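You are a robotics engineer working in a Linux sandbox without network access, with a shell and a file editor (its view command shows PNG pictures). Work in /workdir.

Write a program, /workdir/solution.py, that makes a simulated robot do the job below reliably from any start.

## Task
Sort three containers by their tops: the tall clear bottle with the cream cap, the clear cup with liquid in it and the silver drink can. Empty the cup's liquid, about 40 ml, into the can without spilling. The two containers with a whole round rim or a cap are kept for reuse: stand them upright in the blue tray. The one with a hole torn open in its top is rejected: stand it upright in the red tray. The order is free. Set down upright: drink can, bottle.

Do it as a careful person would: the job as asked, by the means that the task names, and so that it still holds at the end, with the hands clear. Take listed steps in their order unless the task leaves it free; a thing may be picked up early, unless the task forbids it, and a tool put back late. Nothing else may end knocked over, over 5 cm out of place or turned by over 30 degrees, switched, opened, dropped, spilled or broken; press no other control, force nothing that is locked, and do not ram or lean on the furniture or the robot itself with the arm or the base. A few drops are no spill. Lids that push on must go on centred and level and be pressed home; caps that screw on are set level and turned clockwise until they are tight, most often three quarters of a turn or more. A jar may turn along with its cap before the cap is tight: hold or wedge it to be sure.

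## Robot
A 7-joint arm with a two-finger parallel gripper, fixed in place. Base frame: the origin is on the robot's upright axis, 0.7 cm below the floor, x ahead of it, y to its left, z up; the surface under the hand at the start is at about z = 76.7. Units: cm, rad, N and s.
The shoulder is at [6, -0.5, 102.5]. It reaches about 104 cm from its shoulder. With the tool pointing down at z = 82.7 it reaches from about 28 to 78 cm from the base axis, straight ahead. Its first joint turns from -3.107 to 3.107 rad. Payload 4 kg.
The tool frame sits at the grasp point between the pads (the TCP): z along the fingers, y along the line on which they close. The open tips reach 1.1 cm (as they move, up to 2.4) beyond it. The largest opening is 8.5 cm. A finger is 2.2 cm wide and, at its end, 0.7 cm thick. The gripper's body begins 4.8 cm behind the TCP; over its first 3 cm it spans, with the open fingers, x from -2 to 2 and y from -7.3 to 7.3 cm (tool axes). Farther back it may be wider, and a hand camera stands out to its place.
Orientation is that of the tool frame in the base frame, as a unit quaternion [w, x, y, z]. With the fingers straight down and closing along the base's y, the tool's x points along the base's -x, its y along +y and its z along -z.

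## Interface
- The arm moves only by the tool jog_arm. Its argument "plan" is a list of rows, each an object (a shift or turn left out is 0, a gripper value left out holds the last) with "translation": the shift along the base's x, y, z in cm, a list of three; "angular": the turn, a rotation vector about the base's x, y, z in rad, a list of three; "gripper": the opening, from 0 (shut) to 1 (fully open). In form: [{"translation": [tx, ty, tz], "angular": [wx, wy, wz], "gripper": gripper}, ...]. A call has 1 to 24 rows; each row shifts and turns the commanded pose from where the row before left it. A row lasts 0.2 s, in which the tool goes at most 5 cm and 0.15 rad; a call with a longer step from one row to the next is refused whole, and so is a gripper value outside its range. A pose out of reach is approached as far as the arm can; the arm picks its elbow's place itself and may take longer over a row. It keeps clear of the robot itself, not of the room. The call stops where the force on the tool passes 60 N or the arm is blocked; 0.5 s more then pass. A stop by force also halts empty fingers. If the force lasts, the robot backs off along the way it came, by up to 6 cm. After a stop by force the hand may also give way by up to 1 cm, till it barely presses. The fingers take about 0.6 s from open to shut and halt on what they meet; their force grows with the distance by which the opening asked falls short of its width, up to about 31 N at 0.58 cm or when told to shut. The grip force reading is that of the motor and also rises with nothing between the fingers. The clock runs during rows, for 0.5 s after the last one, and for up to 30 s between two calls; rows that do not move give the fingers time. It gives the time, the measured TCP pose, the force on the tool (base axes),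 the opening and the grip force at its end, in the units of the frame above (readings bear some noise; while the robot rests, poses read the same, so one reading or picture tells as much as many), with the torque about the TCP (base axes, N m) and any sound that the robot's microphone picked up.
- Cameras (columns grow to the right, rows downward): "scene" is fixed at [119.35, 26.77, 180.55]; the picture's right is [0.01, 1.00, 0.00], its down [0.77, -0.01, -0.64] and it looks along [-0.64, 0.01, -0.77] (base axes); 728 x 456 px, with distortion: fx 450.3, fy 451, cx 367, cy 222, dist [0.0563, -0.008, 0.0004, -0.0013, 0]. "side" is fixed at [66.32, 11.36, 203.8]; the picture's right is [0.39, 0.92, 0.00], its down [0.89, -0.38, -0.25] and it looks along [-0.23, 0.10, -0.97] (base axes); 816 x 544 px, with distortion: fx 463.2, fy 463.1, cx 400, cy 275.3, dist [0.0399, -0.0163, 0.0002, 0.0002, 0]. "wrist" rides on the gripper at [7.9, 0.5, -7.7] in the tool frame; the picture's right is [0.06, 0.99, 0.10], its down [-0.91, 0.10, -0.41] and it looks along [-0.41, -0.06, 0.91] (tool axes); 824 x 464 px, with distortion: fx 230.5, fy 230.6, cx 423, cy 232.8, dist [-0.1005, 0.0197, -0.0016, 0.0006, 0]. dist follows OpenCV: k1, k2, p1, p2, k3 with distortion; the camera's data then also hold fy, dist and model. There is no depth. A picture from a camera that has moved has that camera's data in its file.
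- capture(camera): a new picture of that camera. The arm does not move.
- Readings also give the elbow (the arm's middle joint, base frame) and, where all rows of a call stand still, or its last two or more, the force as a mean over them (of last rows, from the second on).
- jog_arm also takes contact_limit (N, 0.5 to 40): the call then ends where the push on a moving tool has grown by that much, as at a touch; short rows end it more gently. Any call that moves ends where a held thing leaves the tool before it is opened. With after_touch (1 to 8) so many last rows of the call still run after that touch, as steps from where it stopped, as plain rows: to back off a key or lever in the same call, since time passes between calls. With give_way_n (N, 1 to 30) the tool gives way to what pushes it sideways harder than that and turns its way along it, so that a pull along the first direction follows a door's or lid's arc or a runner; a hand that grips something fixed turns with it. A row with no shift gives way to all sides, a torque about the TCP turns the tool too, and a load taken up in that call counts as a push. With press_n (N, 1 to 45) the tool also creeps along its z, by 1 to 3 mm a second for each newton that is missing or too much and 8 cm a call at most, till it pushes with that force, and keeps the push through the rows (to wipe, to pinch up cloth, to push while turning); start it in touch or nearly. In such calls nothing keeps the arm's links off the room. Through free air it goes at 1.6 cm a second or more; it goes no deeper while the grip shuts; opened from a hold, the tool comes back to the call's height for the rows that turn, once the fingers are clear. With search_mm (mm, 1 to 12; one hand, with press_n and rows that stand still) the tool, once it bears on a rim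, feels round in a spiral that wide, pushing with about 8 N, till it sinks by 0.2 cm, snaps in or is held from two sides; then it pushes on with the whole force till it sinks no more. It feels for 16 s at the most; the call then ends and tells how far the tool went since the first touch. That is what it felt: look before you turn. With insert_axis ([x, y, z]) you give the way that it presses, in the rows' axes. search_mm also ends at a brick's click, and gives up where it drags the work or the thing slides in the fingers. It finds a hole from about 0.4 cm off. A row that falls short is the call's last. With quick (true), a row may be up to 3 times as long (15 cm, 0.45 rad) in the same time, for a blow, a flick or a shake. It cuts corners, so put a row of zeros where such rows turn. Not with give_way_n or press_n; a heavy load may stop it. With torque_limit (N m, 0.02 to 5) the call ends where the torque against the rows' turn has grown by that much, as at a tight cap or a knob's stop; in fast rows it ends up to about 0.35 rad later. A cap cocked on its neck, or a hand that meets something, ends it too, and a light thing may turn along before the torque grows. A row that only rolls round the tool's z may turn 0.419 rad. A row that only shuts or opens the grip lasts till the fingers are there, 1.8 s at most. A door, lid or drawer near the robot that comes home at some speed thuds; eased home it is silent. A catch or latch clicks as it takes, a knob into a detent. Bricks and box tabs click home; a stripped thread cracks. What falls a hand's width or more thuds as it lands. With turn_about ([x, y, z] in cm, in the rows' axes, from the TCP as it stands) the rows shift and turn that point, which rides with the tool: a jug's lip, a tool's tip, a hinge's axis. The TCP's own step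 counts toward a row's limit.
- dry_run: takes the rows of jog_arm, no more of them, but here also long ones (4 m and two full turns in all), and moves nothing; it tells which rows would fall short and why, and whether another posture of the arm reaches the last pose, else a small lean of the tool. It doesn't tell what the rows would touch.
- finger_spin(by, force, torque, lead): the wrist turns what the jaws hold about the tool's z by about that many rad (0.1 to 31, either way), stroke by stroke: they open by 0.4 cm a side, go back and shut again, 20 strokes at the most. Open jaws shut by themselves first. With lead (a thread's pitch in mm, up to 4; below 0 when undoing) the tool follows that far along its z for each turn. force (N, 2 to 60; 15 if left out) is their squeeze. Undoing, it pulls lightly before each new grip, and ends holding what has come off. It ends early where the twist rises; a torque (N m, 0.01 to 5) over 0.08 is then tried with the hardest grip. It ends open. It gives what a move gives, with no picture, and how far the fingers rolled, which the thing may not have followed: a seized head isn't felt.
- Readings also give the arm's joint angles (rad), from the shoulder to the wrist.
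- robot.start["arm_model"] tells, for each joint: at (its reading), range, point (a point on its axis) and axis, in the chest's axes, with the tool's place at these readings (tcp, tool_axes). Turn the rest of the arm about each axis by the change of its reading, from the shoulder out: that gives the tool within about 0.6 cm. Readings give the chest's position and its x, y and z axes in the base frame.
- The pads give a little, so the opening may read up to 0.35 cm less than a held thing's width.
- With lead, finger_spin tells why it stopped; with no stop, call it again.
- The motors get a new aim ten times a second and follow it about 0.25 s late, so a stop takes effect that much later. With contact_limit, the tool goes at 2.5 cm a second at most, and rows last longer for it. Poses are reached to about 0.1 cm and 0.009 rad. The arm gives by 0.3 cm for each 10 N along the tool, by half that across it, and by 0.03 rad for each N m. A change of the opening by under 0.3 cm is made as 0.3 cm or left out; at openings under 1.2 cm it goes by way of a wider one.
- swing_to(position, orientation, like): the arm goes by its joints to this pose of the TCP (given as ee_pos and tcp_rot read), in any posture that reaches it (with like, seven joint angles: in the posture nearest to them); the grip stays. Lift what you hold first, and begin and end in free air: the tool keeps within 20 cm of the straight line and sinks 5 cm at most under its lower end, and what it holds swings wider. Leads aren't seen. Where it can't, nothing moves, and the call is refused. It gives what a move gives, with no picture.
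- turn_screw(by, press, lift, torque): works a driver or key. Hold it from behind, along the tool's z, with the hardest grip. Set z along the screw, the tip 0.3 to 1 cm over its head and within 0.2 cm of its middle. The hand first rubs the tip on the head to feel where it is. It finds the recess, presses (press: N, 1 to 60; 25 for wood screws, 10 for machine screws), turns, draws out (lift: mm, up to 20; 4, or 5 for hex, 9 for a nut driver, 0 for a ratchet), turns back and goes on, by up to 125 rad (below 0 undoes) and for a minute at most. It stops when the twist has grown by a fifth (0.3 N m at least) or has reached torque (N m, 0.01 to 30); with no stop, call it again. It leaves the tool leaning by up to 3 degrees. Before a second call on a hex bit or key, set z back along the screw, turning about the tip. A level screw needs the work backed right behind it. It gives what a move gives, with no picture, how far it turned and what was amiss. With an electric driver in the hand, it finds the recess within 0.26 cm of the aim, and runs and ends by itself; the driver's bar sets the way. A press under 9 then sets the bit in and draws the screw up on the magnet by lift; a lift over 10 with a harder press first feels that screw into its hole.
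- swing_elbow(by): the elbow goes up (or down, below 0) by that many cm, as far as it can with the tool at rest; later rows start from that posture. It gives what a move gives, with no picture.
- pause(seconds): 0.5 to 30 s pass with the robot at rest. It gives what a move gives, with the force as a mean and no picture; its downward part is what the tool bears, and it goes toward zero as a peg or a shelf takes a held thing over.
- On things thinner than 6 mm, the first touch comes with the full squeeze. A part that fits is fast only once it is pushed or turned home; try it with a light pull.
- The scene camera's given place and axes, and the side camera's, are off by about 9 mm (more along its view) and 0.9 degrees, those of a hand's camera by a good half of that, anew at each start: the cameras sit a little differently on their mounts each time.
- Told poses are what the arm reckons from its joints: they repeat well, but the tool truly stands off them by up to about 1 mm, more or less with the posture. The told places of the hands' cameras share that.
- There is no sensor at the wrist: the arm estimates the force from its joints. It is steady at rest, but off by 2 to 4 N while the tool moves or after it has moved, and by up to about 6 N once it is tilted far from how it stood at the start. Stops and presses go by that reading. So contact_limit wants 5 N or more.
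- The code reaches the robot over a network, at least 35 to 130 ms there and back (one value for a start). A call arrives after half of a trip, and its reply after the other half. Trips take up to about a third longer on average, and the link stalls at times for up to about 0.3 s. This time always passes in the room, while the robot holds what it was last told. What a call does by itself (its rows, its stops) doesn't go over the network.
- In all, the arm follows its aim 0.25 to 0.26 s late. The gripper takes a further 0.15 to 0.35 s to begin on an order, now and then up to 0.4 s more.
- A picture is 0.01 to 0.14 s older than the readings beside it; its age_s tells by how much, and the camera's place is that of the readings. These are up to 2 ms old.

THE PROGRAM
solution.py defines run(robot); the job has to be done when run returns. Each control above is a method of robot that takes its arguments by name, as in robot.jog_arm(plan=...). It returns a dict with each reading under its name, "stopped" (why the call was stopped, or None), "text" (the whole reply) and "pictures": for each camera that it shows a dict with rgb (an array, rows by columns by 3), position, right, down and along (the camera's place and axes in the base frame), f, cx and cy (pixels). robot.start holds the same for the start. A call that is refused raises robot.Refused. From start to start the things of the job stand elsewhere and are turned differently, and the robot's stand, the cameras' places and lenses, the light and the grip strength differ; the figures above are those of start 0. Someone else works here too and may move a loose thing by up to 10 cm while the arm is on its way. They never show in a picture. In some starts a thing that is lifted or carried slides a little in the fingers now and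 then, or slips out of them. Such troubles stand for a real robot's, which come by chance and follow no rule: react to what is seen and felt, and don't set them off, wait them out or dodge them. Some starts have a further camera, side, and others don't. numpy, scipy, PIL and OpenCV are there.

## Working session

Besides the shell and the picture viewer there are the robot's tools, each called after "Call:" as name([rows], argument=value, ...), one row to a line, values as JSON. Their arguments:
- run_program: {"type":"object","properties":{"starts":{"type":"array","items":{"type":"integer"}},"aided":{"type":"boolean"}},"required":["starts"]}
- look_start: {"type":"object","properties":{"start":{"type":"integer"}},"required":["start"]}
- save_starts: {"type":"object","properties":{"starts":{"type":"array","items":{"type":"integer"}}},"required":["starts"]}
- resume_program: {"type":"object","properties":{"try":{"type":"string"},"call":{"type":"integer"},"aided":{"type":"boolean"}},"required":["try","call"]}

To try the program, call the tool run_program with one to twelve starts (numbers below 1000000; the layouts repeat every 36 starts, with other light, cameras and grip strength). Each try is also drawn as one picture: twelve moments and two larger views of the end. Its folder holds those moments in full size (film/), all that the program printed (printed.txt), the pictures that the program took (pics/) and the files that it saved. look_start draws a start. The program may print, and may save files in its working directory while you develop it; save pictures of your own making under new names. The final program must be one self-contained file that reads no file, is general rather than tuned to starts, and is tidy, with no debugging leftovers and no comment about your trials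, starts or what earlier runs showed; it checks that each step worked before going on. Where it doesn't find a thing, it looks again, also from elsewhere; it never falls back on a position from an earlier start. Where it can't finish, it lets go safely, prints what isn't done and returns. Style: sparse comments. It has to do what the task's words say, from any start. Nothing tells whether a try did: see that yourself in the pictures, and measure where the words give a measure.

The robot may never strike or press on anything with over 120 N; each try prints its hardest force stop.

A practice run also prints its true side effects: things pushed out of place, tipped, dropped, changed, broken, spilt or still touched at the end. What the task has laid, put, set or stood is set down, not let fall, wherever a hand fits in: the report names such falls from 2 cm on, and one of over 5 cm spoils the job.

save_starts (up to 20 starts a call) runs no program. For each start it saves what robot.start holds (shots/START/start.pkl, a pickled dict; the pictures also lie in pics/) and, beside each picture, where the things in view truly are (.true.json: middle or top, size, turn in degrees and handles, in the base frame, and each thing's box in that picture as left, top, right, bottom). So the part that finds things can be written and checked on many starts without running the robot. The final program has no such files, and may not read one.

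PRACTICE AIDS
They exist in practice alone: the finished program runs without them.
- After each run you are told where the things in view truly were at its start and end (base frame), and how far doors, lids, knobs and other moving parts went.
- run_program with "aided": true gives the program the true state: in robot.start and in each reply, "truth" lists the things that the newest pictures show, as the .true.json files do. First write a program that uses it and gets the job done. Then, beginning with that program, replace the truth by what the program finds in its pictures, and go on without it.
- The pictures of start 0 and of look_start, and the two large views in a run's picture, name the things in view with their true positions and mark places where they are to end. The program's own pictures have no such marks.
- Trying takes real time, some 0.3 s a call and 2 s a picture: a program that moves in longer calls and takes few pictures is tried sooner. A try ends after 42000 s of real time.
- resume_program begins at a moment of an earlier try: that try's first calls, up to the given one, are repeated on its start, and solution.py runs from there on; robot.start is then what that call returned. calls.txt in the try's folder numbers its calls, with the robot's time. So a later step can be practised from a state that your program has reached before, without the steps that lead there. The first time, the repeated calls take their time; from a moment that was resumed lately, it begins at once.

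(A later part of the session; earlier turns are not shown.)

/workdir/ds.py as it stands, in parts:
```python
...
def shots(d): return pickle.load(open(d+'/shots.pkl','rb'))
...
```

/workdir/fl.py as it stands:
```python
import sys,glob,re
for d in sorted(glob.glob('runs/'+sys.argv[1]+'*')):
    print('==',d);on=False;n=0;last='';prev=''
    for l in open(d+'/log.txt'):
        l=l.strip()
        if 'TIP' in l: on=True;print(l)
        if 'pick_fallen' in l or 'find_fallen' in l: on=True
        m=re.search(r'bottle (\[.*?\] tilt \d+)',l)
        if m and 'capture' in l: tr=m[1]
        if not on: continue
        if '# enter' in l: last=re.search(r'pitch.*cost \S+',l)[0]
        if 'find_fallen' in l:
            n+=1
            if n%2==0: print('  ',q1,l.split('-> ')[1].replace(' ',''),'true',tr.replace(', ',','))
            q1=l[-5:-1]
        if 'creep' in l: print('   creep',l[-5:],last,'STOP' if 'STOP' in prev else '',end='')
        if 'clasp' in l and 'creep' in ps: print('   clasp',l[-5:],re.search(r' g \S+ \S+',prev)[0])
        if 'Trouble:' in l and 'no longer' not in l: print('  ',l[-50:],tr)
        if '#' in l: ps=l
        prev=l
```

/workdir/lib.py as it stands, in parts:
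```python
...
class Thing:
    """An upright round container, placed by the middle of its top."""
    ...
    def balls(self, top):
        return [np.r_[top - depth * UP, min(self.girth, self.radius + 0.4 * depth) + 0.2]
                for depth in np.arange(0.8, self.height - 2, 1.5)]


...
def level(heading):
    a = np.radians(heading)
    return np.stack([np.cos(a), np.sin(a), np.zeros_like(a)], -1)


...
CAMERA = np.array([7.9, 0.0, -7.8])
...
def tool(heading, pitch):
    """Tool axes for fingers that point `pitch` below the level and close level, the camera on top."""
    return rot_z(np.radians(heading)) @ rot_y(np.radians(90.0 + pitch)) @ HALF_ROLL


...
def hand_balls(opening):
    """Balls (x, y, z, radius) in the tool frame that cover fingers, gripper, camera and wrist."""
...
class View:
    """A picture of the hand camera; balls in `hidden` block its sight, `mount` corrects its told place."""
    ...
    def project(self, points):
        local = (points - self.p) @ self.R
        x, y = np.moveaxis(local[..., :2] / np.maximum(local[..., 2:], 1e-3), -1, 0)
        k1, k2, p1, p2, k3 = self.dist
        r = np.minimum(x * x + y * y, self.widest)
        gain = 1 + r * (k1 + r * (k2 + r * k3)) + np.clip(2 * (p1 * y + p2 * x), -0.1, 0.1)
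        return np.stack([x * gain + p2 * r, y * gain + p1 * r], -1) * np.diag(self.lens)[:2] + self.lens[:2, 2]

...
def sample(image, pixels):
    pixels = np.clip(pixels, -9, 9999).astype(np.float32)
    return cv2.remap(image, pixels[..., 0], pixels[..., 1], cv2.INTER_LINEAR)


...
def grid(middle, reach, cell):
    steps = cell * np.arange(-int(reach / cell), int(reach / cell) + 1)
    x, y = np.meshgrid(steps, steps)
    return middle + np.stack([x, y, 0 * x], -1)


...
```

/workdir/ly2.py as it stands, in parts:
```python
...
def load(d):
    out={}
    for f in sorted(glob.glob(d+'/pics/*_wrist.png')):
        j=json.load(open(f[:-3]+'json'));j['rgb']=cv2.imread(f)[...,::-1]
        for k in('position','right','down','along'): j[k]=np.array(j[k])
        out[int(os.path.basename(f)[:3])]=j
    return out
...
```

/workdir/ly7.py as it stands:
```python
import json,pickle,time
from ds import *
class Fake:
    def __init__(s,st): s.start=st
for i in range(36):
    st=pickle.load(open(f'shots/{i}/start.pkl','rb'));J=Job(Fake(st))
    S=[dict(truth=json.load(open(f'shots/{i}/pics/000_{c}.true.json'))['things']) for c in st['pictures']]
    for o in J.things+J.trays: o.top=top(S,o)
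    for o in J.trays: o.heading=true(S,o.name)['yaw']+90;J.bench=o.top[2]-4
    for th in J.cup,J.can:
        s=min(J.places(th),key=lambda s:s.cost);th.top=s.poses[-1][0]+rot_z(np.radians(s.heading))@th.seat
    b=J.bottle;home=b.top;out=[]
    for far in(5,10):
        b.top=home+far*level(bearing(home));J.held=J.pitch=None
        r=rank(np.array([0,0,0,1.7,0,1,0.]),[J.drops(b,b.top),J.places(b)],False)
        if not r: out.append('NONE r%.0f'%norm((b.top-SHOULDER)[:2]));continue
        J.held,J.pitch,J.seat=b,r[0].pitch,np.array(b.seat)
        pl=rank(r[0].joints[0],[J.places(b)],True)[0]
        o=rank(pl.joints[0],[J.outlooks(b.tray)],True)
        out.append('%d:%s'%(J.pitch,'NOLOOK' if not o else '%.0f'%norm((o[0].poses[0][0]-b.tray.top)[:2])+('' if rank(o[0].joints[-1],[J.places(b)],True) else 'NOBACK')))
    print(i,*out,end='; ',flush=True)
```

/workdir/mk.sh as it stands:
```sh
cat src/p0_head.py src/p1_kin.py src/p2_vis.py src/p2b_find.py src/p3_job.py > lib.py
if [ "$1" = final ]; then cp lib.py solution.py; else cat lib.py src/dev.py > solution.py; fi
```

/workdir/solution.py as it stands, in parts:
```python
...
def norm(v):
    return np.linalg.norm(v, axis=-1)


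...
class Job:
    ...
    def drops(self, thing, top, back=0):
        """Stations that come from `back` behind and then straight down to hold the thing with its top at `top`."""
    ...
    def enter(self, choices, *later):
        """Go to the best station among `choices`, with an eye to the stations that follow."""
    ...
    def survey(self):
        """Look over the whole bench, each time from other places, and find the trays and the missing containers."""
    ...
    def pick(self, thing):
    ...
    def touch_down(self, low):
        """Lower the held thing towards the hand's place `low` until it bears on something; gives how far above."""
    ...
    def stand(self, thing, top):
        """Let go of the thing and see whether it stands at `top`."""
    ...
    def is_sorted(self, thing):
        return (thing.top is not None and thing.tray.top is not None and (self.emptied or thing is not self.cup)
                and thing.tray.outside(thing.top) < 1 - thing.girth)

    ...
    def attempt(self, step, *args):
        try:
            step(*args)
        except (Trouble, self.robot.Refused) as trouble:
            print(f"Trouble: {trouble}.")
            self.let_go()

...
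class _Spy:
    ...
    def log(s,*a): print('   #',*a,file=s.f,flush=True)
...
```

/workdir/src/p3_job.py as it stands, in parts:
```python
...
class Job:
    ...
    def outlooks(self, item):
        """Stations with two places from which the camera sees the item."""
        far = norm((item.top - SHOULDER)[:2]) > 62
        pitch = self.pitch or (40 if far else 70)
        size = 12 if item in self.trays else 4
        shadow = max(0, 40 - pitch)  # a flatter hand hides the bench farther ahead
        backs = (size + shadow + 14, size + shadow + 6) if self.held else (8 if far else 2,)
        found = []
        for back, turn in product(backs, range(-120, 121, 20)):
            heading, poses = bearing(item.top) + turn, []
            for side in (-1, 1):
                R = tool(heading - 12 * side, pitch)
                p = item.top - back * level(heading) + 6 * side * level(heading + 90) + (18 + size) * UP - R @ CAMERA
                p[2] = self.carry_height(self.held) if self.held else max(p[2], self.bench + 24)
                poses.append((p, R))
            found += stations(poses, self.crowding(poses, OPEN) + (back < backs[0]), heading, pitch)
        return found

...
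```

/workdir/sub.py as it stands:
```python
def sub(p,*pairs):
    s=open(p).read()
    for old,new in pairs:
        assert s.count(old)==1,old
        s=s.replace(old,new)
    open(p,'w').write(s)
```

```bash
cd /workdir && cat > src/exp9.py <<'E'


def _home(job,home):
    b=job.bottle;b.pitches=(35,)
    job.pick(b)
    st=job.enter(job.drops(b,home));job.touch_down(st.poses[-1][0]);job.stand(b,home.copy())
def _job_run(job):
    arm,b=job.arm,job.bottle
    job.survey();home=b.top.copy();job.emptied=True
    job.attempt(job.sort,job.cup)
    for pitch in(15,25):
        SPY.log('PITCH',pitch)
        if b.top is not None and norm((b.top-home)[:2])>2: job.attempt(_home,job,home)
        b.pitches=(pitch,)
        for _ in range(2):
            if not job.is_sorted(b): job.attempt(job.sort,b)
        print('pitch',pitch,job.is_sorted(b))
        if not job.is_sorted(b): break
Job.run=_job_run
E
sh mk.sh && cat src/exp9.py >> solution.py
```

```text
(no output)
```

Call:
run_program(starts=[10,11,13,32,22], aided=true)

```text
start 10: the program ran to its end; ended at 392 s after 190 calls; force stops 0; side effects: none; picture: runs/054_start10/film.png
truly, at the start (base frame, cm): alcohol dipping cup middle [24.5, 4.7, 79.2], turned 32.0 degrees; empty drink can middle [37.4, 9.2, 83.5], turned -1.0 degrees; blue sorting tray middle [27.7, 29.5, 78.2], turned -136.0 degrees; red sorting tray middle [32.1, 61.6, 78.2], turned -173.0 degrees; alcohol bottle middle [83.1, 18.0, 85.8], turned -155.0 degrees; grey heating plate cord middle [52.5, -9.0, 76.9]; blue test phone middle [60.0, -12.2, 76.6], turned 91.0 degrees; white charging plug middle [59.9, -4.5, 76.6], turned 88.0 degrees; white charging lead middle [58.5, 8.7, 80.3]; brown power strip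 cord middle [49.5, -26.7, 76.8]; clear screw pot middle [66.9, -8.6, 77.6], turned -89.0 degrees; heating plate switch middle [56.4, -33.9, 81.1], turned to -11.0 degrees (shut -11.0, open 11.0); grey USB plug middle [59.5, 17.5, 83.4], turned 1.0 degrees; grey heating plate plug middle [51.7, 17.4, 79.3], turned 1.0 degrees; white cleaning dish middle [68.1, -18.6, 77.9], turned -89.0 degrees; white phone charger middle [59.5, 17.5, 80.4], turned 1.0 degrees
truly, at the end (base frame, cm): alcohol dipping cup middle [24.5, 32.9, 79.6], turned 38.0 degrees; empty drink can middle [37.4, 9.2, 83.5], turned -1.0 degrees; blue sorting tray middle [27.7, 29.5, 78.2], turned -136.0 degrees; red sorting tray middle [32.1, 61.6, 78.2], turned -173.0 degrees; alcohol bottle middle [30.8, 26.4, 85.0], turned -112.0 degrees; bottle cap middle [30.8, 26.4, 93.2], turned -112.0 degrees; grey heating plate plug middle [51.7, 17.4, 79.3], turned 1.0 degrees; grey USB plug middle [59.5, 17.5, 83.4], turned 1.0 degrees; power strip switch middle [55.8, 17.4, 79.1], turned to -11.0 degrees (shut -11.0, open 11.0); white phone charger middle [59.5, 17.5, 80.4], turned 1.0 degrees; yellow power strip middle [57.3, 17.5, 77.6], turned 1.0 degrees; white charging lead middle [58.5, 8.7, 80.3]; black iron plug middle [63.1, 17.5, 79.3], turned 1.0 degrees
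truly, parts that move: heating plate switch turns from -11 (shut) to 11 (open) degrees: -11 at the start, -11 to -11 on the way, -11 at the end; power strip switch turns from -11 (shut) to 11 (open) degrees: -11 at the start, -11 to -11 on the way, -11 at the end; pliers handle turns from 0 (shut) to 32 (open) degrees: -0 at the start, -0 to -0 on the way, -0 at the end; tweezer leaf turns from 0 (shut) to 4 (open) degrees: -0 at the start, -0 to -0 on the way, -0 at the end; soldering iron switch turns from -11 (shut) to 11 (open) degrees: -11 at the start, -11 to -11 on the way, -11 at the end; parts scale tare button slides from 0 (shut) to 2 (open) mm: -0 at the start, -0 to -0 on the way, -0 at the end
pitch 15 True
pitch 25 True

start 11: the program ran to its end; ended at 349 s after 158 calls; force stops 0; side effects: none; picture: runs/054_start11/film.png
truly, at the start (base frame, cm): alcohol dipping cup middle [42.8, 7.6, 79.2], turned 2.0 degrees; empty drink can middle [30.9, 16.4, 83.4], turned 132.0 degrees; blue sorting tray middle [45.4, 36.7, 78.1], turned -74.0 degrees; red sorting tray middle [28.6, 61.9, 78.1], turned -9.0 degrees; alcohol bottle middle [86.6, 26.3, 85.7], turned -150.0 degrees
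truly, at the end (base frame, cm): alcohol dipping cup middle [41.1, 35.3, 79.6], turned 63.0 degrees; empty drink can middle [30.9, 16.4, 83.4], turned 132.0 degrees; blue sorting tray middle [45.4, 36.7, 78.1], turned -74.0 degrees; red sorting tray middle [28.6, 61.9, 78.1], turned -9.0 degrees; alcohol bottle middle [50.1, 37.7, 84.9], turned -44.0 degrees; bottle cap middle [50.1, 37.7, 93.2], turned -44.0 degrees; grey USB plug middle [63.1, 23.8, 83.4], turned 6.0 degrees; grey heating plate plug middle [55.3, 23.0, 79.3], turned 6.0 degrees; white phone charger middle [63.1, 23.8, 80.4], turned 6.0 degrees; power strip switch middle [59.4, 23.4, 79.0], turned to -11.0 degrees (shut -11.0, open 11.0); yellow power strip middle [60.9, 23.5, 77.5], turned 6.0 degrees; black iron plug middle [66.7, 24.1, 79.3], turned 6.0 degrees; white tablet frame middle [71.4, 43.9, 77.6], turned -101.0 degrees; white charging lead middle [62.9, 14.9, 80.3]; small blue contact board middle [77.0, 32.3, 77.6], turned -101.0 degrees; beige rag middle [57.0, 63.8, 76.2], its own corners [[49.8, 69.6, 76.2], [49.3, 59.7, 76.2], [64.1, 58.4, 76.2], [64.6, 68.2, 76.3]], 100% lying open
truly, parts that move: heating plate switch turns from -11 (shut) to 11 (open) degrees: -11 at the start, -11 to -11 on the way, -11 at the end; power strip switch turns from -11 (shut) to 11 (open) degrees: -11 at the start, -11 to -11 on the way, -11 at the end; tweezer leaf turns from 0 (shut) to 4 (open) degrees: -0 at the start, -0 to -0 on the way, -0 at the end; pliers handle turns from 0 (shut) to 32 (open) degrees: -0 at the start, -0 to -0 on the way, -0 at the end; soldering iron switch turns from -11 (shut) to 11 (open) degrees: -11 at the start, -11 to -11 on the way, -11 at the end; parts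 scale tare button slides from 0 (shut) to 2 (open) mm: -0 at the start, -0 to -0 on the way, -0 at the end
pitch 15 True
Trouble: the bottle slipped out of the fingers.
pitch 25 True

start 13: the program ran to its end; ended at 324 s after 156 calls; force stops 0; side effects: none; picture: runs/054_start13/film.png
truly, at the start (base frame, cm): alcohol dipping cup middle [4.3, -22.6, 79.6], turned -64.0 degrees; empty drink can middle [9.0, -33.7, 83.9], turned -81.0 degrees; blue sorting tray middle [28.0, -26.9, 78.6], turned 176.0 degrees; red sorting tray middle [60.0, -22.7, 78.6], turned 13.0 degrees; alcohol bottle middle [21.7, -79.6, 86.2], turned 119.0 degrees; grey heating plate plug middle [18.8, -48.3, 79.8], turned -85.0 degrees; grey USB plug middle [19.5, -56.1, 83.9], turned -85.0 degrees; white charging lead middle [10.7, -57.1, 81.0]; grey heating plate cord middle [-7.5, -51.0, 77.4]; power strip switch middle [19.1, -52.4, 79.5], turned to -11.0 degrees (shut -11.0, open 11.0); white phone charger middle [19.5, -56.1, 80.9], turned -85.0 degrees; white charging plug middle [-2.4, -58.1, 77.0], turned 4.0 degrees; yellow power strip middle [19.3, -53.9, 78.0], turned -85.0 degrees; black iron plug middle [19.8, -59.7, 79.8], turned -85.0 degrees; blue test phone middle [-10.1, -58.7, 77.0], turned 5.0 degrees
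truly, at the end (base frame, cm): alcohol dipping cup middle [27.7, -31.5, 80.0], turned -40.0 degrees; empty drink can middle [9.0, -33.7, 83.9], turned -81.0 degrees; blue sorting tray middle [28.0, -26.9, 78.6], turned 176.0 degrees; red sorting tray middle [60.0, -22.7, 78.6], turned 13.0 degrees; alcohol bottle middle [21.4, -79.4, 86.2], turned 119.0 degrees; bottle cap middle [21.4, -79.4, 94.4], turned 119.0 degrees; jack flex board middle [25.5, -82.4, 78.0], turned -170.0 degrees; long blue tablet board middle [25.7, -78.9, 77.9], turned -176.0 degrees; earpiece speaker middle [22.7, -85.0, 78.0], turned 160.0 degrees; antenna clip middle [22.7, -86.2, 77.9], turned -160.0 degrees; grey phone board middle [18.5, -72.0, 78.0], turned -175.0 degrees; black precision screwdriver middle [28.0, -74.3, 78.3], turned 170.0 degrees; graphite foil scrap middle [26.2, -85.6, 77.9], its own corners [[27.1, -84.5, 77.8], [25.0, -85.1, 77.8], [25.4, -86.7, 77.8], [27.5, -86.1, 77.8]], 100% lying open; black antenna flex middle [29.5, -78.4, 77.9], turned -176.0 degrees; bent steel strip middle [30.6, -82.2, 77.9], turned -175.0 degrees; dark green phone board middle [20.2, -68.4, 77.9], turned -175.0 degrees
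truly, parts that move: power strip switch turns from -11 (shut) to 11 (open) degrees: -11 at the start, -11 to -11 on the way, -11 at the end; pliers handle turns from 0 (shut) to 32 (open) degrees: -0 at the start, -0 to -0 on the way, -0 at the end; tweezer leaf turns from 0 (shut) to 4 (open) degrees: -0 at the start, -0 to -0 on the way, -0 at the end
Trouble: the arm found no way there.
Trouble: the arm found no way there.
pitch 15 False

start 32: the program ran to its end; ended at 332 s after 150 calls; force stops 0; side effects: none; picture: runs/054_start32/film.png
truly, at the start (base frame, cm): alcohol dipping cup middle [16.6, -31.0, 78.9], turned -111.0 degrees; empty drink can middle [35.7, -28.0, 83.2], turned 15.0 degrees; blue sorting tray middle [54.2, -20.3, 77.9], turned -130.0 degrees; red sorting tray middle [68.1, 5.7, 77.9], turned 170.0 degrees; alcohol bottle middle [68.3, -59.8, 85.5], turned 154.0 degrees
truly, at the end (base frame, cm): alcohol dipping cup middle [50.6, -17.4, 79.3], turned -42.0 degrees; empty drink can middle [35.7, -28.0, 83.2], turned 15.0 degrees; blue sorting tray middle [54.2, -20.3, 77.9], turned -130.0 degrees; red sorting tray middle [68.1, 5.7, 77.9], turned 170.0 degrees; alcohol bottle middle [57.3, -23.5, 84.7], turned 161.0 degrees; bottle cap middle [57.3, -23.5, 92.9], turned 161.0 degrees; grey USB plug middle [52.9, -41.9, 83.1], turned -50.0 degrees; grey heating plate plug middle [47.8, -36.0, 79.0], turned -50.0 degrees; white phone charger middle [52.9, -41.9, 80.1], turned -50.0 degrees; power strip switch middle [50.5, -39.1, 78.8], turned to -11.0 degrees (shut -11.0, open 11.0); yellow power strip middle [51.5, -40.2, 77.3], turned -50.0 degrees; black iron plug middle [55.2, -44.7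, 79.0], turned -50.0 degrees; white tablet frame middle [74.1, -38.3, 77.4], turned -147.0 degrees; white charging lead middle [45.5, -46.8, 80.0]; beige rag middle [82.5, -14.2, 75.9], its own corners [[83.1, -5.0, 76.0], [74.7, -10.2, 75.9], [81.9, -23.1, 75.9], [90.3, -18.0, 76.0]], 100% lying open; cream side rail middle [63.6, -50.5, 77.2], turned -141.0 degrees
truly, parts that move: heating plate switch turns from -11 (shut) to 11 (open) degrees: -11 at the start, -11 to -11 on the way, -11 at the end; power strip switch turns from -11 (shut) to 11 (open) degrees: -11 at the start, -11 to -11 on the way, -11 at the end; pliers handle turns from 0 (shut) to 32 (open) degrees: -0 at the start, -0 to -0 on the way, -0 at the end; tweezer leaf turns from 0 (shut) to 4 (open) degrees: -0 at the start, -0 to -0 on the way, -0 at the end; soldering iron switch turns from -11 (shut) to 11 (open) degrees: -11 at the start, -11 to -11 on the way, -11 at the end
pitch 15 True
Trouble: the bottle slipped out of the fingers.
pitch 25 True

start 22: the program ran to its end; ended at 396 s after 192 calls; force stops 0; side effects: none; picture: runs/054_start22/film.png
truly, at the start (base frame, cm): alcohol dipping cup middle [31.4, -5.2, 79.3], turned 116.0 degrees; empty drink can middle [43.5, 2.1, 83.5], turned -165.0 degrees; blue sorting tray middle [29.6, 18.4, 78.2], turned -12.0 degrees; red sorting tray middle [32.9, 67.2, 78.2], turned 16.0 degrees; alcohol bottle middle [84.3, 25.7, 85.8], turned -150.0 degrees; grey heating plate plug middle [53.1, 22.3, 79.4], turned 6.0 degrees; grey USB plug middle [60.8, 23.1, 83.5], turned 6.0 degrees; power strip switch middle [57.2, 22.7, 79.1], turned to -11.0 degrees (shut -11.0, open 11.0); white phone charger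 middle [60.8, 23.1, 80.5], turned 6.0 degrees; white charging lead middle [60.6, 14.2, 80.4]; yellow power strip middle [58.6, 22.8, 77.6], turned 6.0 degrees; black iron plug middle [64.4, 23.4, 79.4], turned 6.0 degrees
truly, at the end (base frame, cm): alcohol dipping cup middle [28.7, 14.0, 79.7], turned 140.0 degrees; empty drink can middle [43.5, 2.1, 83.5], turned -165.0 degrees; blue sorting tray middle [29.5, 18.4, 78.2], turned -12.0 degrees; red sorting tray middle [32.9, 67.2, 78.2], turned 16.0 degrees; alcohol bottle middle [30.4, 22.6, 85.0], turned -115.0 degrees; bottle cap middle [30.4, 22.6, 93.3], turned -114.0 degrees; grey heating plate plug middle [53.1, 22.3, 79.4], turned 6.0 degrees; power strip switch middle [57.2, 22.7, 79.1], turned to -11.0 degrees (shut -11.0, open 11.0); grey USB plug middle [60.8, 23.1, 83.5], turned 6.0 degrees; white phone charger middle [60.8, 23.1, 80.5], turned 6.0 degrees; yellow power strip middle [58.6, 22.8, 77.6], turned 6.0 degrees; white charging lead middle [60.6, 14.2, 80.4]; black iron plug middle [64.4, 23.4, 79.4], turned 6.0 degrees
truly, parts that move: power strip switch turns from -11 (shut) to 11 (open) degrees: -11 at the start, -11 to -11 on the way, -11 at the end; heating plate switch turns from -11 (shut) to 11 (open) degrees: -11 at the start, -11 to -11 on the way, -11 at the end; tweezer leaf turns from 0 (shut) to 4 (open) degrees: -0 at the start, -0 to -0 on the way, -0 at the end; pliers handle turns from 0 (shut) to 32 (open) degrees: 0.1 at the start, 0.1 to 0.1 on the way, 0.1 at the end; soldering iron switch turns from -11 (shut) to 11 (open) degrees: -11 at the start, -11 to -11 on the way, -11 at the end; parts scale tare button slides from 0 (shut) to 2 (open) mm: -0 at the start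, -0 to -0 on the way, -0 at the end
pitch 15 True
pitch 25 True
```

```bash
cd /workdir; for s in 13 11 32; do echo == $s; awk '/PITCH 15/{f=1} f' runs/054_start$s/log.txt | grep "PITCH\|enter\|find_tray\|Trouble\|STOP\|DRY\|REFUSED\|in place\|in inspect\|in approach" | cut -c1-170 | head -32; done
```

```text
== 13
   # PITCH 15
   # enter [] -> station turn 30 pitch 15 cost 0.07 q[-1.64, 0.77, 0.0, 1.28, -1.69, 0.76, 1.99]
   # enter [] -> station turn 70 pitch 15 cost 1.59 q[-2.58, 0.74, -0.9, 1.67, -0.53, 1.72, 2.15]
   # find_tray ['blue tray[27.85, -27.04, 80.51] h86'] -> None
  File "solution.py", line 1152, in place
  File "solution.py", line 942, in inspect
    station = self.enter(self.outlooks(item))
  File "solution.py", line 889, in enter
    raise Trouble("the arm found no way there")
<run_path>.Trouble: the arm found no way there
   # enter [] -> station turn 30 pitch 15 cost 0.07 q[-1.64, 0.77, 0.0, 1.28, -1.69, 0.76, 1.99]
123 jog_arm 267.4 [21.65, -79.63, 96.17] F [-1.2, -0.1, 4.3] g 3.2 48.7 q [-1.65, 0.97, -0.01, 1.37, -1.97, 0.84, 2.4] STOP stopped in row 10: the force on the tool chang
   # enter [] -> station turn 30 pitch 15 cost 0.07 q[-1.64, 0.77, 0.0, 1.28, -1.69, 0.76, 1.99]
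   # enter [] -> station turn 70 pitch 15 cost 1.59 q[-2.58, 0.74, -0.9, 1.67, -0.53, 1.72, 2.15]
   # find_tray ['blue tray[27.85, -27.04, 80.51] h86'] -> None
  File "solution.py", line 1152, in place
  File "solution.py", line 942, in inspect
    station = self.enter(self.outlooks(item))
  File "solution.py", line 889, in enter
    raise Trouble("the arm found no way there")
<run_path>.Trouble: the arm found no way there
   # enter [] -> station turn 30 pitch 15 cost 0.07 q[-1.65, 0.76, 0.0, 1.29, -1.69, 0.76, 2.0]
151 jog_arm 316.0 [21.35, -79.46, 94.42] F [0.0, 1.7, 2.6] g 3.2 51.1 q [-1.65, 1.0, -0.01, 1.38, -2.0, 0.85, 2.44] STOP stopped in row 19: the force on the tool changed 
== 11
   # PITCH 15
   # enter [] -> station turn -30 pitch 15 cost 0.07 q[0.56, 0.86, 0.0, 1.11, -1.53, -0.74, 1.26]
   # enter [] -> station turn -60 pitch 15 cost 0.47 q[1.77, 0.72, 0.3, 1.43, -2.12, -1.58, 1.0]
   # find_tray ['blue tray[45.58, 36.78, 79.92] h16'] -> None
   # enter [] -> station turn 98 pitch 15 cost 1.99 q[-1.24, 0.98, -1.05, 1.31, -0.4, 1.76, 1.9]
   # find_tray ['blue tray[45.58, 36.78, 79.92] h16'] -> blue tray[45.38, 36.74, 79.92] h16
   # enter [] -> station turn 50 pitch 15 cost 0.72 q[-0.78, 0.71, -0.9, 1.74, -0.87, 1.14, 2.07]
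135 jog_arm 312.8 [49.82, 37.96, 93.08] F [-2.3, -2.5, 2.2] g 3.2 59.7 q [-0.39, 1.15, -0.95, 1.83, -1.08, 0.54, 2.5] STOP stopped in row 18: the force on the tool change
   # PITCH 25
   # enter [] -> station turn 50 pitch 35 cost 0.11 q[0.27, 0.43, 0.0, 1.58, -1.07, 1.12, 1.81]
154 jog_arm 343.6 [49.82, 37.82, 101.39] F [-1.6, -3.0, -2.3] g 2.6 0.1 q [0.22, 0.53, -0.09, 1.71, -1.16, 0.98, 2.04] STOP stopped in row 6: the held thing left the tool
    raise Trouble(f"the {thing.name} slipped out of the fingers")
<run_path>.Trouble: the bottle slipped out of the fingers
== 32
   # PITCH 15
   # enter [] -> station turn -40 pitch 15 cost 0.07 q[-0.47, 1.01, 0.0, 0.8, -1.73, -0.96, 1.46]
   # enter [] -> station turn -50 pitch 15 cost 0.30 q[0.74, 0.55, 0.3, 1.77, -2.02, -1.45, 0.86]
   # find_tray ['blue tray[54.08, -20.26, 79.85] h139'] -> None
   # enter [] -> station turn -86 pitch 15 cost 3.14 q[1.58, 0.38, 0.3, 2.08, -2.28, -1.67, 0.61]
   # find_tray ['blue tray[54.08, -20.26, 79.85] h139'] -> blue tray[54.01, -20.27, 79.85] h139
   # enter [] -> station turn -50 pitch 15 cost 0.30 q[0.74, 0.55, 0.3, 1.77, -2.02, -1.45, 0.86]
129 jog_arm 299.3 [57.5, -23.31, 92.98] F [-1.1, -0.2, -2.8] g 3.15 34.8 q [0.38, 0.88, 0.38, 1.9, -1.66, -1.01, 0.42] STOP stopped in row 19: the force on the tool chang
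   # PITCH 25
   # enter [] -> station turn -50 pitch 35 cost 0.11 q[0.02, 0.4, 0.0, 1.63, -2.06, -1.12, 1.31]
146 jog_arm 326.2 [57.48, -23.2, 103.41] F [-0.8, 0.8, -0.4] g 2.52 0.1 q [0.03, 0.48, 0.01, 1.73, -1.99, -1.04, 1.13] STOP stopped in row 7: the held thing left the tool
    raise Trouble(f"the {thing.name} slipped out of the fingers")
<run_path>.Trouble: the bottle slipped out of the fingers
```

```bash
cd /workdir && cat > tv2.py <<'E'
import pickle,numpy as np
from lib import *
sh=pickle.load(open('runs/053_start10/shots.pkl','rb'))
s=[s for s in sh if s['n']==562][0];st=s['state'];w,x,y,z=st['tcp_rot'];R0=Rotation.from_quat([x,y,z,w]).as_matrix();p0=np.array(st['ee_pos']);pic=s['pic']
b=Thing("bottle",None,((0,1.61),),3.4,18.05,(0,0,1.4),3.2,())
def view(p,R,pitch):
    T=R@R0.T;P={**pic,**{k:T@pic[k] for k in('right','down','along')},'position':p+T@(pic['position']-p0)}
    hid=[np.r_[p+R@ball[:3],ball[3]+.25] for ball in hand_balls(3.2) if ball[2]>-8]
    turn=R@tool(0,pitch).T;hid+=[np.r_[p+turn@ball[:3],ball[3]] for ball in b.balls(np.array(b.seat))]
    return View(P,hid,np.zeros(6))
top=np.array([0,0,80.]);pts=grid(top,8.5,.5)
for pitch in(15,25,35,45):
  for back in(18,26,34,43):
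    o=[]
    for div in(-12,0,12,24,36):
        seen=0
        for side in(-1,1):
            R=tool(div*side,pitch);p=top-back*level(0)+6*side*level(90)-R@CAMERA;p[2]=110.3
            v=view(p,R,pitch);seen=seen+sample(v.clear,v.project(pts))
        o.append('%.2f'%(seen>0).mean())
    print(pitch,back,*o)
E
python3 tv2.py
```

```text
15 18 0.00 0.12 0.26 0.28 0.20
15 26 0.04 0.27 0.71 0.74 0.66
15 34 0.48 0.63 0.97 1.00 1.00
15 43 0.96 0.98 1.00 1.00 1.00
25 18 0.24 0.44 0.63 0.64 0.57
25 26 0.67 0.77 0.95 1.00 1.00
25 34 1.00 1.00 1.00 1.00 1.00
25 43 1.00 1.00 1.00 1.00 1.00
35 18 0.78 0.82 0.89 0.96 0.88
35 26 1.00 1.00 1.00 1.00 1.00
35 34 1.00 1.00 1.00 1.00 1.00
35 43 1.00 1.00 1.00 1.00 1.00
45 18 1.00 1.00 1.00 1.00 1.00
45 26 1.00 1.00 1.00 1.00 1.00
45 34 1.00 1.00 1.00 1.00 1.00
45 43 1.00 1.00 1.00 1.00 1.00
```

```bash
cd /workdir && python3 - <<'E'
from sub import sub
sub('src/p3_job.py',
("""        shadow = max(0, 40 - pitch)  # a flatter hand hides the bench farther ahead
        backs = (size + shadow + 14, size + shadow + 6) if self.held else (8 if far else 2,)
""","""        backs, squint = (size + 14, size + 6) if self.held else (8 if far else 2,), 12
        if pitch < 30:  # so flat a hand hides what lies just ahead of it
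            backs, squint = (size + 22, size + 14), -14
"""),
("R = tool(heading - 12 * side, pitch)","R = tool(heading - squint * side, pitch)"))
sub('ly7.py',("for far in(5,10):","for far,ps in((10,b.pitches),(0,(15,)),(0,(25,))):\n        b.pitches=ps"))
E
sh mk.sh; python3 ly7.py
```

```text
0 15:30 15:30 25:31; 1 35:25 15:30 25:31; 2 25:31 15:30 25:31; 3 35:25 15:30 25:31; 4 25:31 15:30 25:31; 5 25:31 15:30 25:31; 6 25:31 15:30 25:31; 7 35:25 15:30 25:31; 8 25:31 15:30 25:31; 9 25:31 15:30 25:31; 10 35:25 15:30 25:31; 11 15:30 15:30 25:31; 12 25:31 15:30 25:31; 13 25:31 15:30 25:31; 14 25:31 15:30 25:31; 15 25:31 15:30 25:31; 16 35:25 15:30 25:31; 17 35:25 15:30 25:31; 18 25:31 15:30 25:31; 19 25:31 15:30 25:31; 20 25:31 15:22 25:31; 21 35:25 15:30 25:31; 22 25:31 15:30 25:31; 23 15:30 15:30 25:31; 24 25:23 15:22 25:23; 25 15:30 15:30 25:31; 26 15:30 15:30 25:31; 27 15:30 15:30 25:31; 28 15:30 15:30 25:31; 29 15:30 15:30 25:31; 30 15:30 15:30 25:31; 31 25:31 15:30 25:31; 32 15:30 15:30 25:31; 33 35:25 15:30 25:31; 34 25:31 15:30 25:31; 35 35:25 15:30 25:31; 
```

```bash
cd /workdir && sh mk.sh && cat src/exp9.py >> solution.py
```

```text
(no output)
```

Call:
run_program(starts=[13,24,20], aided=true)

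```text
start 13: the program ran to its end; ended at 383 s after 190 calls; force stops 0; side effects: none; picture: runs/055_start13/film.png
truly, at the start (base frame, cm): alcohol dipping cup middle [4.3, -22.6, 79.6], turned -64.0 degrees; empty drink can middle [9.0, -33.7, 83.9], turned -81.0 degrees; blue sorting tray middle [28.0, -26.9, 78.6], turned 176.0 degrees; red sorting tray middle [60.0, -22.7, 78.6], turned 13.0 degrees; alcohol bottle middle [21.7, -79.6, 86.2], turned 119.0 degrees; grey heating plate plug middle [18.8, -48.3, 79.8], turned -85.0 degrees; grey USB plug middle [19.5, -56.1, 83.9], turned -85.0 degrees; white charging lead middle [10.7, -57.1, 81.0]; grey heating plate cord middle [-7.5, -51.0, 77.4]; power strip switch middle [19.1, -52.4, 79.5], turned to -11.0 degrees (shut -11.0, open 11.0); white phone charger middle [19.5, -56.1, 80.9], turned -85.0 degrees; white charging plug middle [-2.4, -58.1, 77.0], turned 4.0 degrees; yellow power strip middle [19.3, -53.9, 78.0], turned -85.0 degrees; black iron plug middle [19.8, -59.7, 79.8], turned -85.0 degrees; blue test phone middle [-10.1, -58.7, 77.0], turned 5.0 degrees
truly, at the end (base frame, cm): alcohol dipping cup middle [27.7, -31.5, 80.0], turned -36.0 degrees; empty drink can middle [9.0, -33.7, 83.9], turned -81.0 degrees; blue sorting tray middle [28.0, -26.9, 78.6], turned 176.0 degrees; red sorting tray middle [60.0, -22.7, 78.6], turned 13.0 degrees; alcohol bottle middle [28.3, -22.1, 85.4], turned 173.0 degrees; bottle cap middle [28.3, -22.1, 93.6], turned 173.0 degrees; grey heating plate plug middle [18.8, -48.3, 79.8], turned -85.0 degrees; power strip switch middle [19.1, -52.4, 79.5], turned to -11.0 degrees (shut -11.0, open 11.0); grey USB plug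 middle [19.5, -56.1, 83.9], turned -85.0 degrees; white phone charger middle [19.5, -56.1, 80.9], turned -85.0 degrees; yellow power strip middle [19.3, -53.9, 78.0], turned -85.0 degrees; black iron plug middle [19.8, -59.7, 79.8], turned -85.0 degrees; white charging lead middle [10.7, -57.1, 81.0]
truly, parts that move: power strip switch turns from -11 (shut) to 11 (open) degrees: -11 at the start, -11 to -11 on the way, -11 at the end; pliers handle turns from 0 (shut) to 32 (open) degrees: -0 at the start, -0 to -0 on the way, -0 at the end; tweezer leaf turns from 0 (shut) to 4 (open) degrees: -0 at the start, -0 to -0 on the way, -0 at the end
pitch 15 True
pitch 25 True

start 24: the program ran to its end; ended at 383 s after 180 calls; force stops 0; side effects: none; picture: runs/055_start24/film.png
truly, at the start (base frame, cm): alcohol dipping cup middle [2.4, -24.3, 78.5], turned 149.0 degrees; empty drink can middle [8.1, -35.5, 82.8], turned -20.0 degrees; blue sorting tray middle [32.7, -30.6, 77.5], turned -17.0 degrees; red sorting tray middle [56.7, -38.5, 77.5], turned 130.0 degrees; alcohol bottle middle [15.2, -83.8, 85.1], turned 111.0 degrees
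truly, at the end (base frame, cm): alcohol dipping cup middle [31.3, -35.0, 78.9], turned 174.0 degrees; empty drink can middle [8.1, -35.5, 82.8], turned -20.0 degrees; blue sorting tray middle [32.7, -30.6, 77.5], turned -17.0 degrees; red sorting tray middle [56.7, -38.5, 77.5], turned 130.0 degrees; alcohol bottle middle [33.9, -26.1, 84.3], turned 161.0 degrees; bottle cap middle [33.9, -26.1, 92.5], turned 161.0 degrees; grey heating plate plug middle [16.7, -52.4, 78.6], turned -93.0 degrees; power strip switch middle [16.5, -56.5, 78.4], turned to -11.0 degrees (shut -11.0, open 11.0); grey USB plug middle [16.3, -60.2, 82.8], turned -93.0 degrees; white phone charger middle [16.3, -60.2, 79.7], turned -93.0 degrees; yellow power strip middle [16.4, -58.0, 76.9], turned -93.0 degrees
truly, parts that move: power strip switch turns from -11 (shut) to 11 (open) degrees: -11 at the start, -11 to -11 on the way, -11 at the end; pliers handle turns from 0 (shut) to 32 (open) degrees: -0 at the start, -0 to -0 on the way, -0 at the end; tweezer leaf turns from 0 (shut) to 4 (open) degrees: -0 at the start, -0 to -0 on the way, -0 at the end
pitch 15 True
pitch 25 True

start 20: the program ran to its end; ended at 398 s after 192 calls; force stops 0; side effects: none; picture: runs/055_start20/film.png
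truly, at the start (base frame, cm): alcohol dipping cup middle [33.8, -11.8, 79.4], turned 99.0 degrees; empty drink can middle [31.2, 1.5, 83.7], turned 120.0 degrees; blue sorting tray middle [34.2, 20.3, 78.4], turned -39.0 degrees; red sorting tray middle [35.2, 58.9, 78.4], turned -133.0 degrees; alcohol bottle middle [86.9, 15.2, 86.0], turned -154.0 degrees
truly, at the end (base frame, cm): alcohol dipping cup middle [37.2, 23.9, 79.8], turned 130.0 degrees; empty drink can middle [31.2, 1.5, 83.7], turned 120.0 degrees; blue sorting tray middle [34.2, 20.3, 78.4], turned -39.0 degrees; red sorting tray middle [35.2, 58.9, 78.4], turned -133.0 degrees; alcohol bottle middle [31.3, 16.8, 85.2], turned -111.0 degrees; bottle cap middle [31.3, 16.8, 93.4], turned -111.0 degrees; grey heating plate plug middle [55.5, 13.8, 79.5], turned 2.0 degrees; power strip switch middle [59.6, 14.0, 79.3], turned to -11.0 degrees (shut -11.0, open 11.0); grey USB plug middle [63.3, 14.1, 83.7], turned 2.0 degrees; white phone charger middle [63.3, 14.1, 80.6], turned 2.0 degrees; yellow power strip middle [61.1, 14.0, 77.8], turned 2.0 degrees; white charging lead middle [62.5, 5.3, 80.5]; black iron plug middle [66.9, 14.3, 79.5], turned 2.0 degrees
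truly, parts that move: power strip switch turns from -11 (shut) to 11 (open) degrees: -11 at the start, -11 to -11 on the way, -11 at the end; heating plate switch turns from -11 (shut) to 11 (open) degrees: -11 at the start, -11 to -11 on the way, -11 at the end; pliers handle turns from 0 (shut) to 32 (open) degrees: -0 at the start, -0 to -0 on the way, -0 at the end; tweezer leaf turns from 0 (shut) to 4 (open) degrees: -0 at the start, -0 to -0 on the way, -0 at the end; soldering iron switch turns from -11 (shut) to 11 (open) degrees: -11 at the start, -11 to -11 on the way, -11 at the end; parts scale tare button slides from 0 (shut) to 2 (open) mm: -0 at the start, -0 to -0 on the way, -0 at the end
pitch 15 True
pitch 25 True
```

```bash
cd /workdir && sh mk.sh && cat src/exp8.py >> solution.py
```

```text
(no output)
```

Call:
run_program(starts=[23,35,4], aided=true)

```text
start 23: the program ran to its end; ended at 2237 s after 1056 calls; force stops 0; side effects: phone board was pushed out of place; picture: runs/056_start23/film.png
truly, at the start (base frame, cm): alcohol dipping cup middle [47.5, 0.6, 78.7], turned -94.0 degrees; empty drink can middle [39.2, 8.6, 83.0], turned -102.0 degrees; blue sorting tray middle [37.1, 32.6, 77.7], turned -146.0 degrees; red sorting tray middle [38.3, 61.1, 77.7], turned -179.0 degrees; alcohol bottle middle [90.5, 16.4, 85.3], turned -158.0 degrees
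truly, at the end (base frame, cm): alcohol dipping cup middle [34.5, 36.6, 79.1], turned -57.0 degrees; empty drink can middle [38.3, 61.3, 83.4], turned -84.0 degrees; blue sorting tray middle [37.1, 32.6, 77.7], turned -146.0 degrees; red sorting tray middle [38.3, 61.1, 77.7], turned -179.0 degrees; alcohol bottle middle [39.7, 28.5, 84.5], turned 81.0 degrees
truly, parts that move: heating plate switch turns from -11 (shut) to 11 (open) degrees: -11 at the start, -11 to -11 on the way, -11 at the end; power strip switch turns from -11 (shut) to 11 (open) degrees: -11 at the start, -11 to -11 on the way, -11 at the end; tweezer leaf turns from 0 (shut) to 4 (open) degrees: -0 at the start, -0 to -0 on the way, -0 at the end; soldering iron switch turns from -11 (shut) to 11 (open) degrees: -11 at the start, -11 to -11 on the way, -11 at the end; parts scale tare button slides from 0 (shut) to 2 (open) mm: -0 at the start, -0 to -0 on the way, -0 at the end; pliers handle turns from 0 (shut) to 32 (open) degrees: 0 at the start, 0 to 0 on the way, 0 at the end; left mouse button turns from 0 (shut) to 1 (open) degrees: -0 at the start, -0 to -0 on the way, -0 at the end; mouse wheel turns from -1440 (shut) to 1440 (open) degrees: 0 at the start, 0 to 0 on the way, 0 at the end
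Trouble: the bottle is no longer where it stood.
fall 94 True
Trouble: the bottle is no longer where it stood.
Trouble: the arm found no way there.
Trouble: the arm found no way there.
fall 29 True
Trouble: the bottle is no longer where it stood.
fall -82 True
Trouble: the bottle is no longer where it stood.
Trouble: the arm found no way there.
fall -5 True

start 35: the program ran to its end; ended at 2140 s after 1065 calls; force stops 0; side effects: none; picture: runs/056_start35/film.png
truly, at the start (base frame, cm): alcohol dipping cup middle [33.9, -0.5, 78.4], turned 109.0 degrees; empty drink can middle [25.8, 5.3, 82.6], turned 151.0 degrees; blue sorting tray middle [39.1, 33.6, 77.3], turned -82.0 degrees; red sorting tray middle [39.1, 62.9, 77.3], turned 86.0 degrees; alcohol bottle middle [83.8, 13.3, 84.9], turned -159.0 degrees
truly, at the end (base frame, cm): alcohol dipping cup middle [43.7, 34.3, 78.8], turned 33.0 degrees; empty drink can middle [39.2, 62.8, 83.0], turned -95.0 degrees; blue sorting tray middle [39.1, 33.6, 77.3], turned -82.0 degrees; red sorting tray middle [39.2, 62.9, 77.3], turned 86.0 degrees; alcohol bottle middle [34.4, 32.9, 84.1], turned 48.0 degrees
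truly, parts that move: heating plate switch turns from -11 (shut) to 11 (open) degrees: -11 at the start, -11 to -11 on the way, -11 at the end; power strip switch turns from -11 (shut) to 11 (open) degrees: -11 at the start, -11 to -11 on the way, -11 at the end; pliers handle turns from 0 (shut) to 32 (open) degrees: 0 at the start, 0 to 0 on the way, 0 at the end; tweezer leaf turns from 0 (shut) to 4 (open) degrees: -0 at the start, -0 to -0 on the way, -0 at the end; soldering iron switch turns from -11 (shut) to 11 (open) degrees: -11 at the start, -11 to -11 on the way, -11 at the end; parts scale tare button slides from 0 (shut) to 2 (open) mm: -0 at the start, -0 to -0 on the way, -0 at the end; left mouse button turns from 0 (shut) to 1 (open) degrees: -0 at the start, -0 to -0 on the way, -0 at the end; mouse wheel turns from -1440 (shut) to 1440 (open) degrees: 0 at the start, 0 to 0 on the way, 0 at the end
Trouble: the bottle is no longer where it stood.
fall -72 True
Trouble: the bottle is no longer where it stood.
fall 17 True
Trouble: the bottle is no longer where it stood.
fall 124 True
Trouble: the bottle is no longer where it stood.
fall -48 True

start 4: the program ran to its end; ended at 1057 s after 533 calls; force stops 0; side effects: alcohol bottle tipped; gold cover was pushed out of place; black bag was pushed out of place; picture: runs/056_start4/film.png
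truly, at the start (base frame, cm): alcohol dipping cup middle [40.0, -6.8, 79.2], turned -45.0 degrees; empty drink can middle [32.6, 13.2, 83.4], turned -148.0 degrees; blue sorting tray middle [46.7, 29.8, 78.1], turned 95.0 degrees; red sorting tray middle [37.4, 56.7, 78.1], turned -125.0 degrees; alcohol bottle middle [85.7, 18.6, 85.7], turned -155.0 degrees
truly, at the end (base frame, cm): alcohol dipping cup middle [51.6, 30.2, 79.6], turned 30.0 degrees; empty drink can middle [37.4, 56.6, 83.8], turned -74.0 degrees; blue sorting tray middle [46.7, 29.8, 78.1], turned 95.0 degrees; red sorting tray middle [37.4, 56.7, 78.1], turned -125.0 degrees; alcohol bottle middle [98.0, 11.4, 79.5], turned 89.0 degrees
truly, parts that move: heating plate switch turns from -11 (shut) to 11 (open) degrees: -11 at the start, -11 to -11 on the way, -11 at the end; power strip switch turns from -11 (shut) to 11 (open) degrees: -11 at the start, -11 to -11 on the way, -11 at the end; pliers handle turns from 0 (shut) to 32 (open) degrees: -0 at the start, -0 to -0 on the way, -0 at the end; tweezer leaf turns from 0 (shut) to 4 (open) degrees: -0 at the start, -0 to -0 on the way, -0 at the end; soldering iron switch turns from -11 (shut) to 11 (open) degrees: -11 at the start, -11 to -11 on the way, -11 at the end; parts scale tare button slides from 0 (shut) to 2 (open) mm: -0 at the start, -0 to -0 on the way, -0 at the end
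Trouble: the bottle is no longer where it stood.
fall 100 True
Trouble: the bottle is no longer where it stood.
Trouble: the bottle was not found, standing or lying.
Trouble: the bottle was not found, standing or lying.
Trouble: the bottle was not found, standing or lying.
fall -21 False
```

```bash
cd /workdir; python3 fl.py 056 | cut -c1-170; grep -B12 "Trouble: the arm found" runs/056_start23/log.txt | grep "File\|DRY\|REFUSED" | cut -c1-200 | head -20
```

```text
== runs/056_start23
# TIP 94
   0.67 [[81.48,25.37,80.45,107.16,-0.1],0.71] true [81.7,24.6,80.6] tilt 94
   creep  True pitch 15 cost 1.88    clasp  True  g 3.16 57.0
# TIP 29
   0.68 [[98.81,24.94,81.12,32.85,-0.01],0.64] true [98.2,24.5,80.9] tilt 87
   creep  True pitch -55 cost 4.79 STOP   clasp False  g 6.03 9.8
   0.65 [[98.74,25.07,81.2,32.5,-0.02],0.65] true [98.2,24.6,80.9] tilt 87
   <run_path>.Trouble: the arm found no way there [98.2, 24.6, 80.9] tilt 87
   0.65 [[98.79,25.07,81.1,32.99,-0.02],0.65] true [98.2,24.6,80.9] tilt 87
   creep  True pitch -55 cost 4.77    clasp False  g 5.96 11.7
   0.65 [[99.31,25.27,81.1,32.15,0.02],0.65] true [98.7,24.8,80.9] tilt 86
   <run_path>.Trouble: the arm found no way there [98.7, 24.8, 80.9] tilt 86
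   0.64 [[99.24,25.27,81.08,31.66,0.02],0.66] true [98.7,24.8,80.9] tilt 86
   creep  True pitch -55 cost 4.79 STOP   clasp  True  g 6.16 7.0
   creep False pitch -55 cost 3.70 STOP   0.66 [[43.18,4.09,79.26,296.65,-0.04],0.64] true [42.8,4.7,79.0] tilt 90
   creep  True pitch 15 cost 1.35    clasp  True  g 3.16 55.8
# TIP -82
   0.56 [[87.01,3.54,79.08,282.5,-0.03],0.62] true [86.8,4.3,79.0] tilt 90
   creep  True pitch 15 cost 3.45    clasp  True  g 3.21 56.7
# TIP -5
   0.59 [[100.54,17.85,81.12,9.91,0.04],0.66] true [99.8,17.8,80.9] tilt 85
   creep  True pitch -45 cost 4.30    clasp False  g 6.08 8.8
   0.67 [[100.66,17.67,81.1,9.56,0.06],0.66] true [99.9,17.6,80.9] tilt 85
   <run_path>.Trouble: the arm found no way there [99.9, 17.6, 80.9] tilt 85
   0.67 [[100.61,17.67,81.17,9.91,0.06],0.67] true [99.9,17.6,80.9] tilt 85
   creep  True pitch -45 cost 4.28    clasp  True  g 6.2 9.1
   creep False pitch -45 cost 3.28 STOP   0.64 [[43.53,4.65,79.2,296.09,-0.05],0.61] true [43.2,5.2,79.0] tilt 90
   creep  True pitch 15 cost 1.37    clasp  True  g 3.16 56.1
== runs/056_start35
# TIP -72
   0.65 [[69.58,-9.08,78.71,299.84,-0.05],0.56] true [69.3,-8.5,78.6] tilt 90
   creep  True pitch -15 cost 3.69    clasp  True  g 6.53 10.3
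   creep False pitch -15 cost 4.25 STOP   0.67 [[29.91,2.55,78.83,124.11,-0.04],0.65] true [30.3,1.9,78.6] tilt 90
   creep  True pitch 35 cost 2.44    clasp  True  g 3.2 19.2
# TIP 17
    0.6 [[94.66,17.82,80.85,20.1,0.05],0.63] true [94.0,17.6,80.6] tilt 85
   creep  True pitch -45 cost 5.00    clasp  True  g 6.57 11.9
   creep False pitch -45 cost 5.94 STOP   0.63 [[29.97,2.14,78.73,304.6,-0.02],0.62] true [29.6,2.8,78.6] tilt 90
   creep  True pitch 15 cost 1.71    clasp  True  g 3.2 19.2
# TIP 124
   0.71 [[75.84,23.12,80.2,119.1,-0.05],0.73] true [76.1,22.3,80.4] tilt 94
   creep  True pitch 15 cost 1.74    clasp  True  g 3.2 19.4
# TIP -48
   0.65 [[68.83,-9.6,78.68,299.1,-0.04],0.6] true [68.4,-9.0,78.6] tilt 90
   creep  True pitch -15 cost 3.69    clasp  True  g 6.53 11.2
   creep False pitch -15 cost 4.25 STOP   0.65 [[29.93,2.4,78.83,124.81,-0.03],0.64] true [30.4,1.8,78.6] tilt 90
   creep  True pitch 35 cost 2.49    clasp  True  g 3.16 19.3
== runs/056_start4
# TIP 100
   0.65 [[72.68,25.42,81.0,107.86,-0.11],0.71] true [72.8,24.6,81.1] tilt 94
   creep  True pitch 15 cost 2.12    clasp  True  g 3.2 44.2
# TIP -21
   0.52 [[60.93,18.27,79.13,180.56,0.11],0.37] true [98.0,11.4,79.5] tilt 90
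   ouble: the bottle was not found, standing or lying [98.0, 11.4, 79.5] tilt 90
    0.4 [[73.44,32.43,78.57,270.84,-0.05],0.37] true [98.0,11.4,79.5] tilt 90
   ouble: the bottle was not found, standing or lying [98.0, 11.4, 79.5] tilt 90
   0.39 [[61.03,18.21,78.95,179.65,0.1],0.35] true [98.0,11.4,79.5] tilt 90
   ouble: the bottle was not found, standing or lying [98.0, 11.4, 79.5] tilt 90
  File "solution.py", line 1231, in sort
  File "solution.py", line 1183, in stand_up
  File "solution.py", line 1317, in w
  File "solution.py", line 890, in enter
  File "solution.py", line 1231, in sort
  File "solution.py", line 1183, in stand_up
  File "solution.py", line 1317, in w
  File "solution.py", line 890, in enter
  File "solution.py", line 1231, in sort
  File "solution.py", line 1183, in stand_up
  File "solution.py", line 1317, in w
  File "solution.py", line 890, in enter
```

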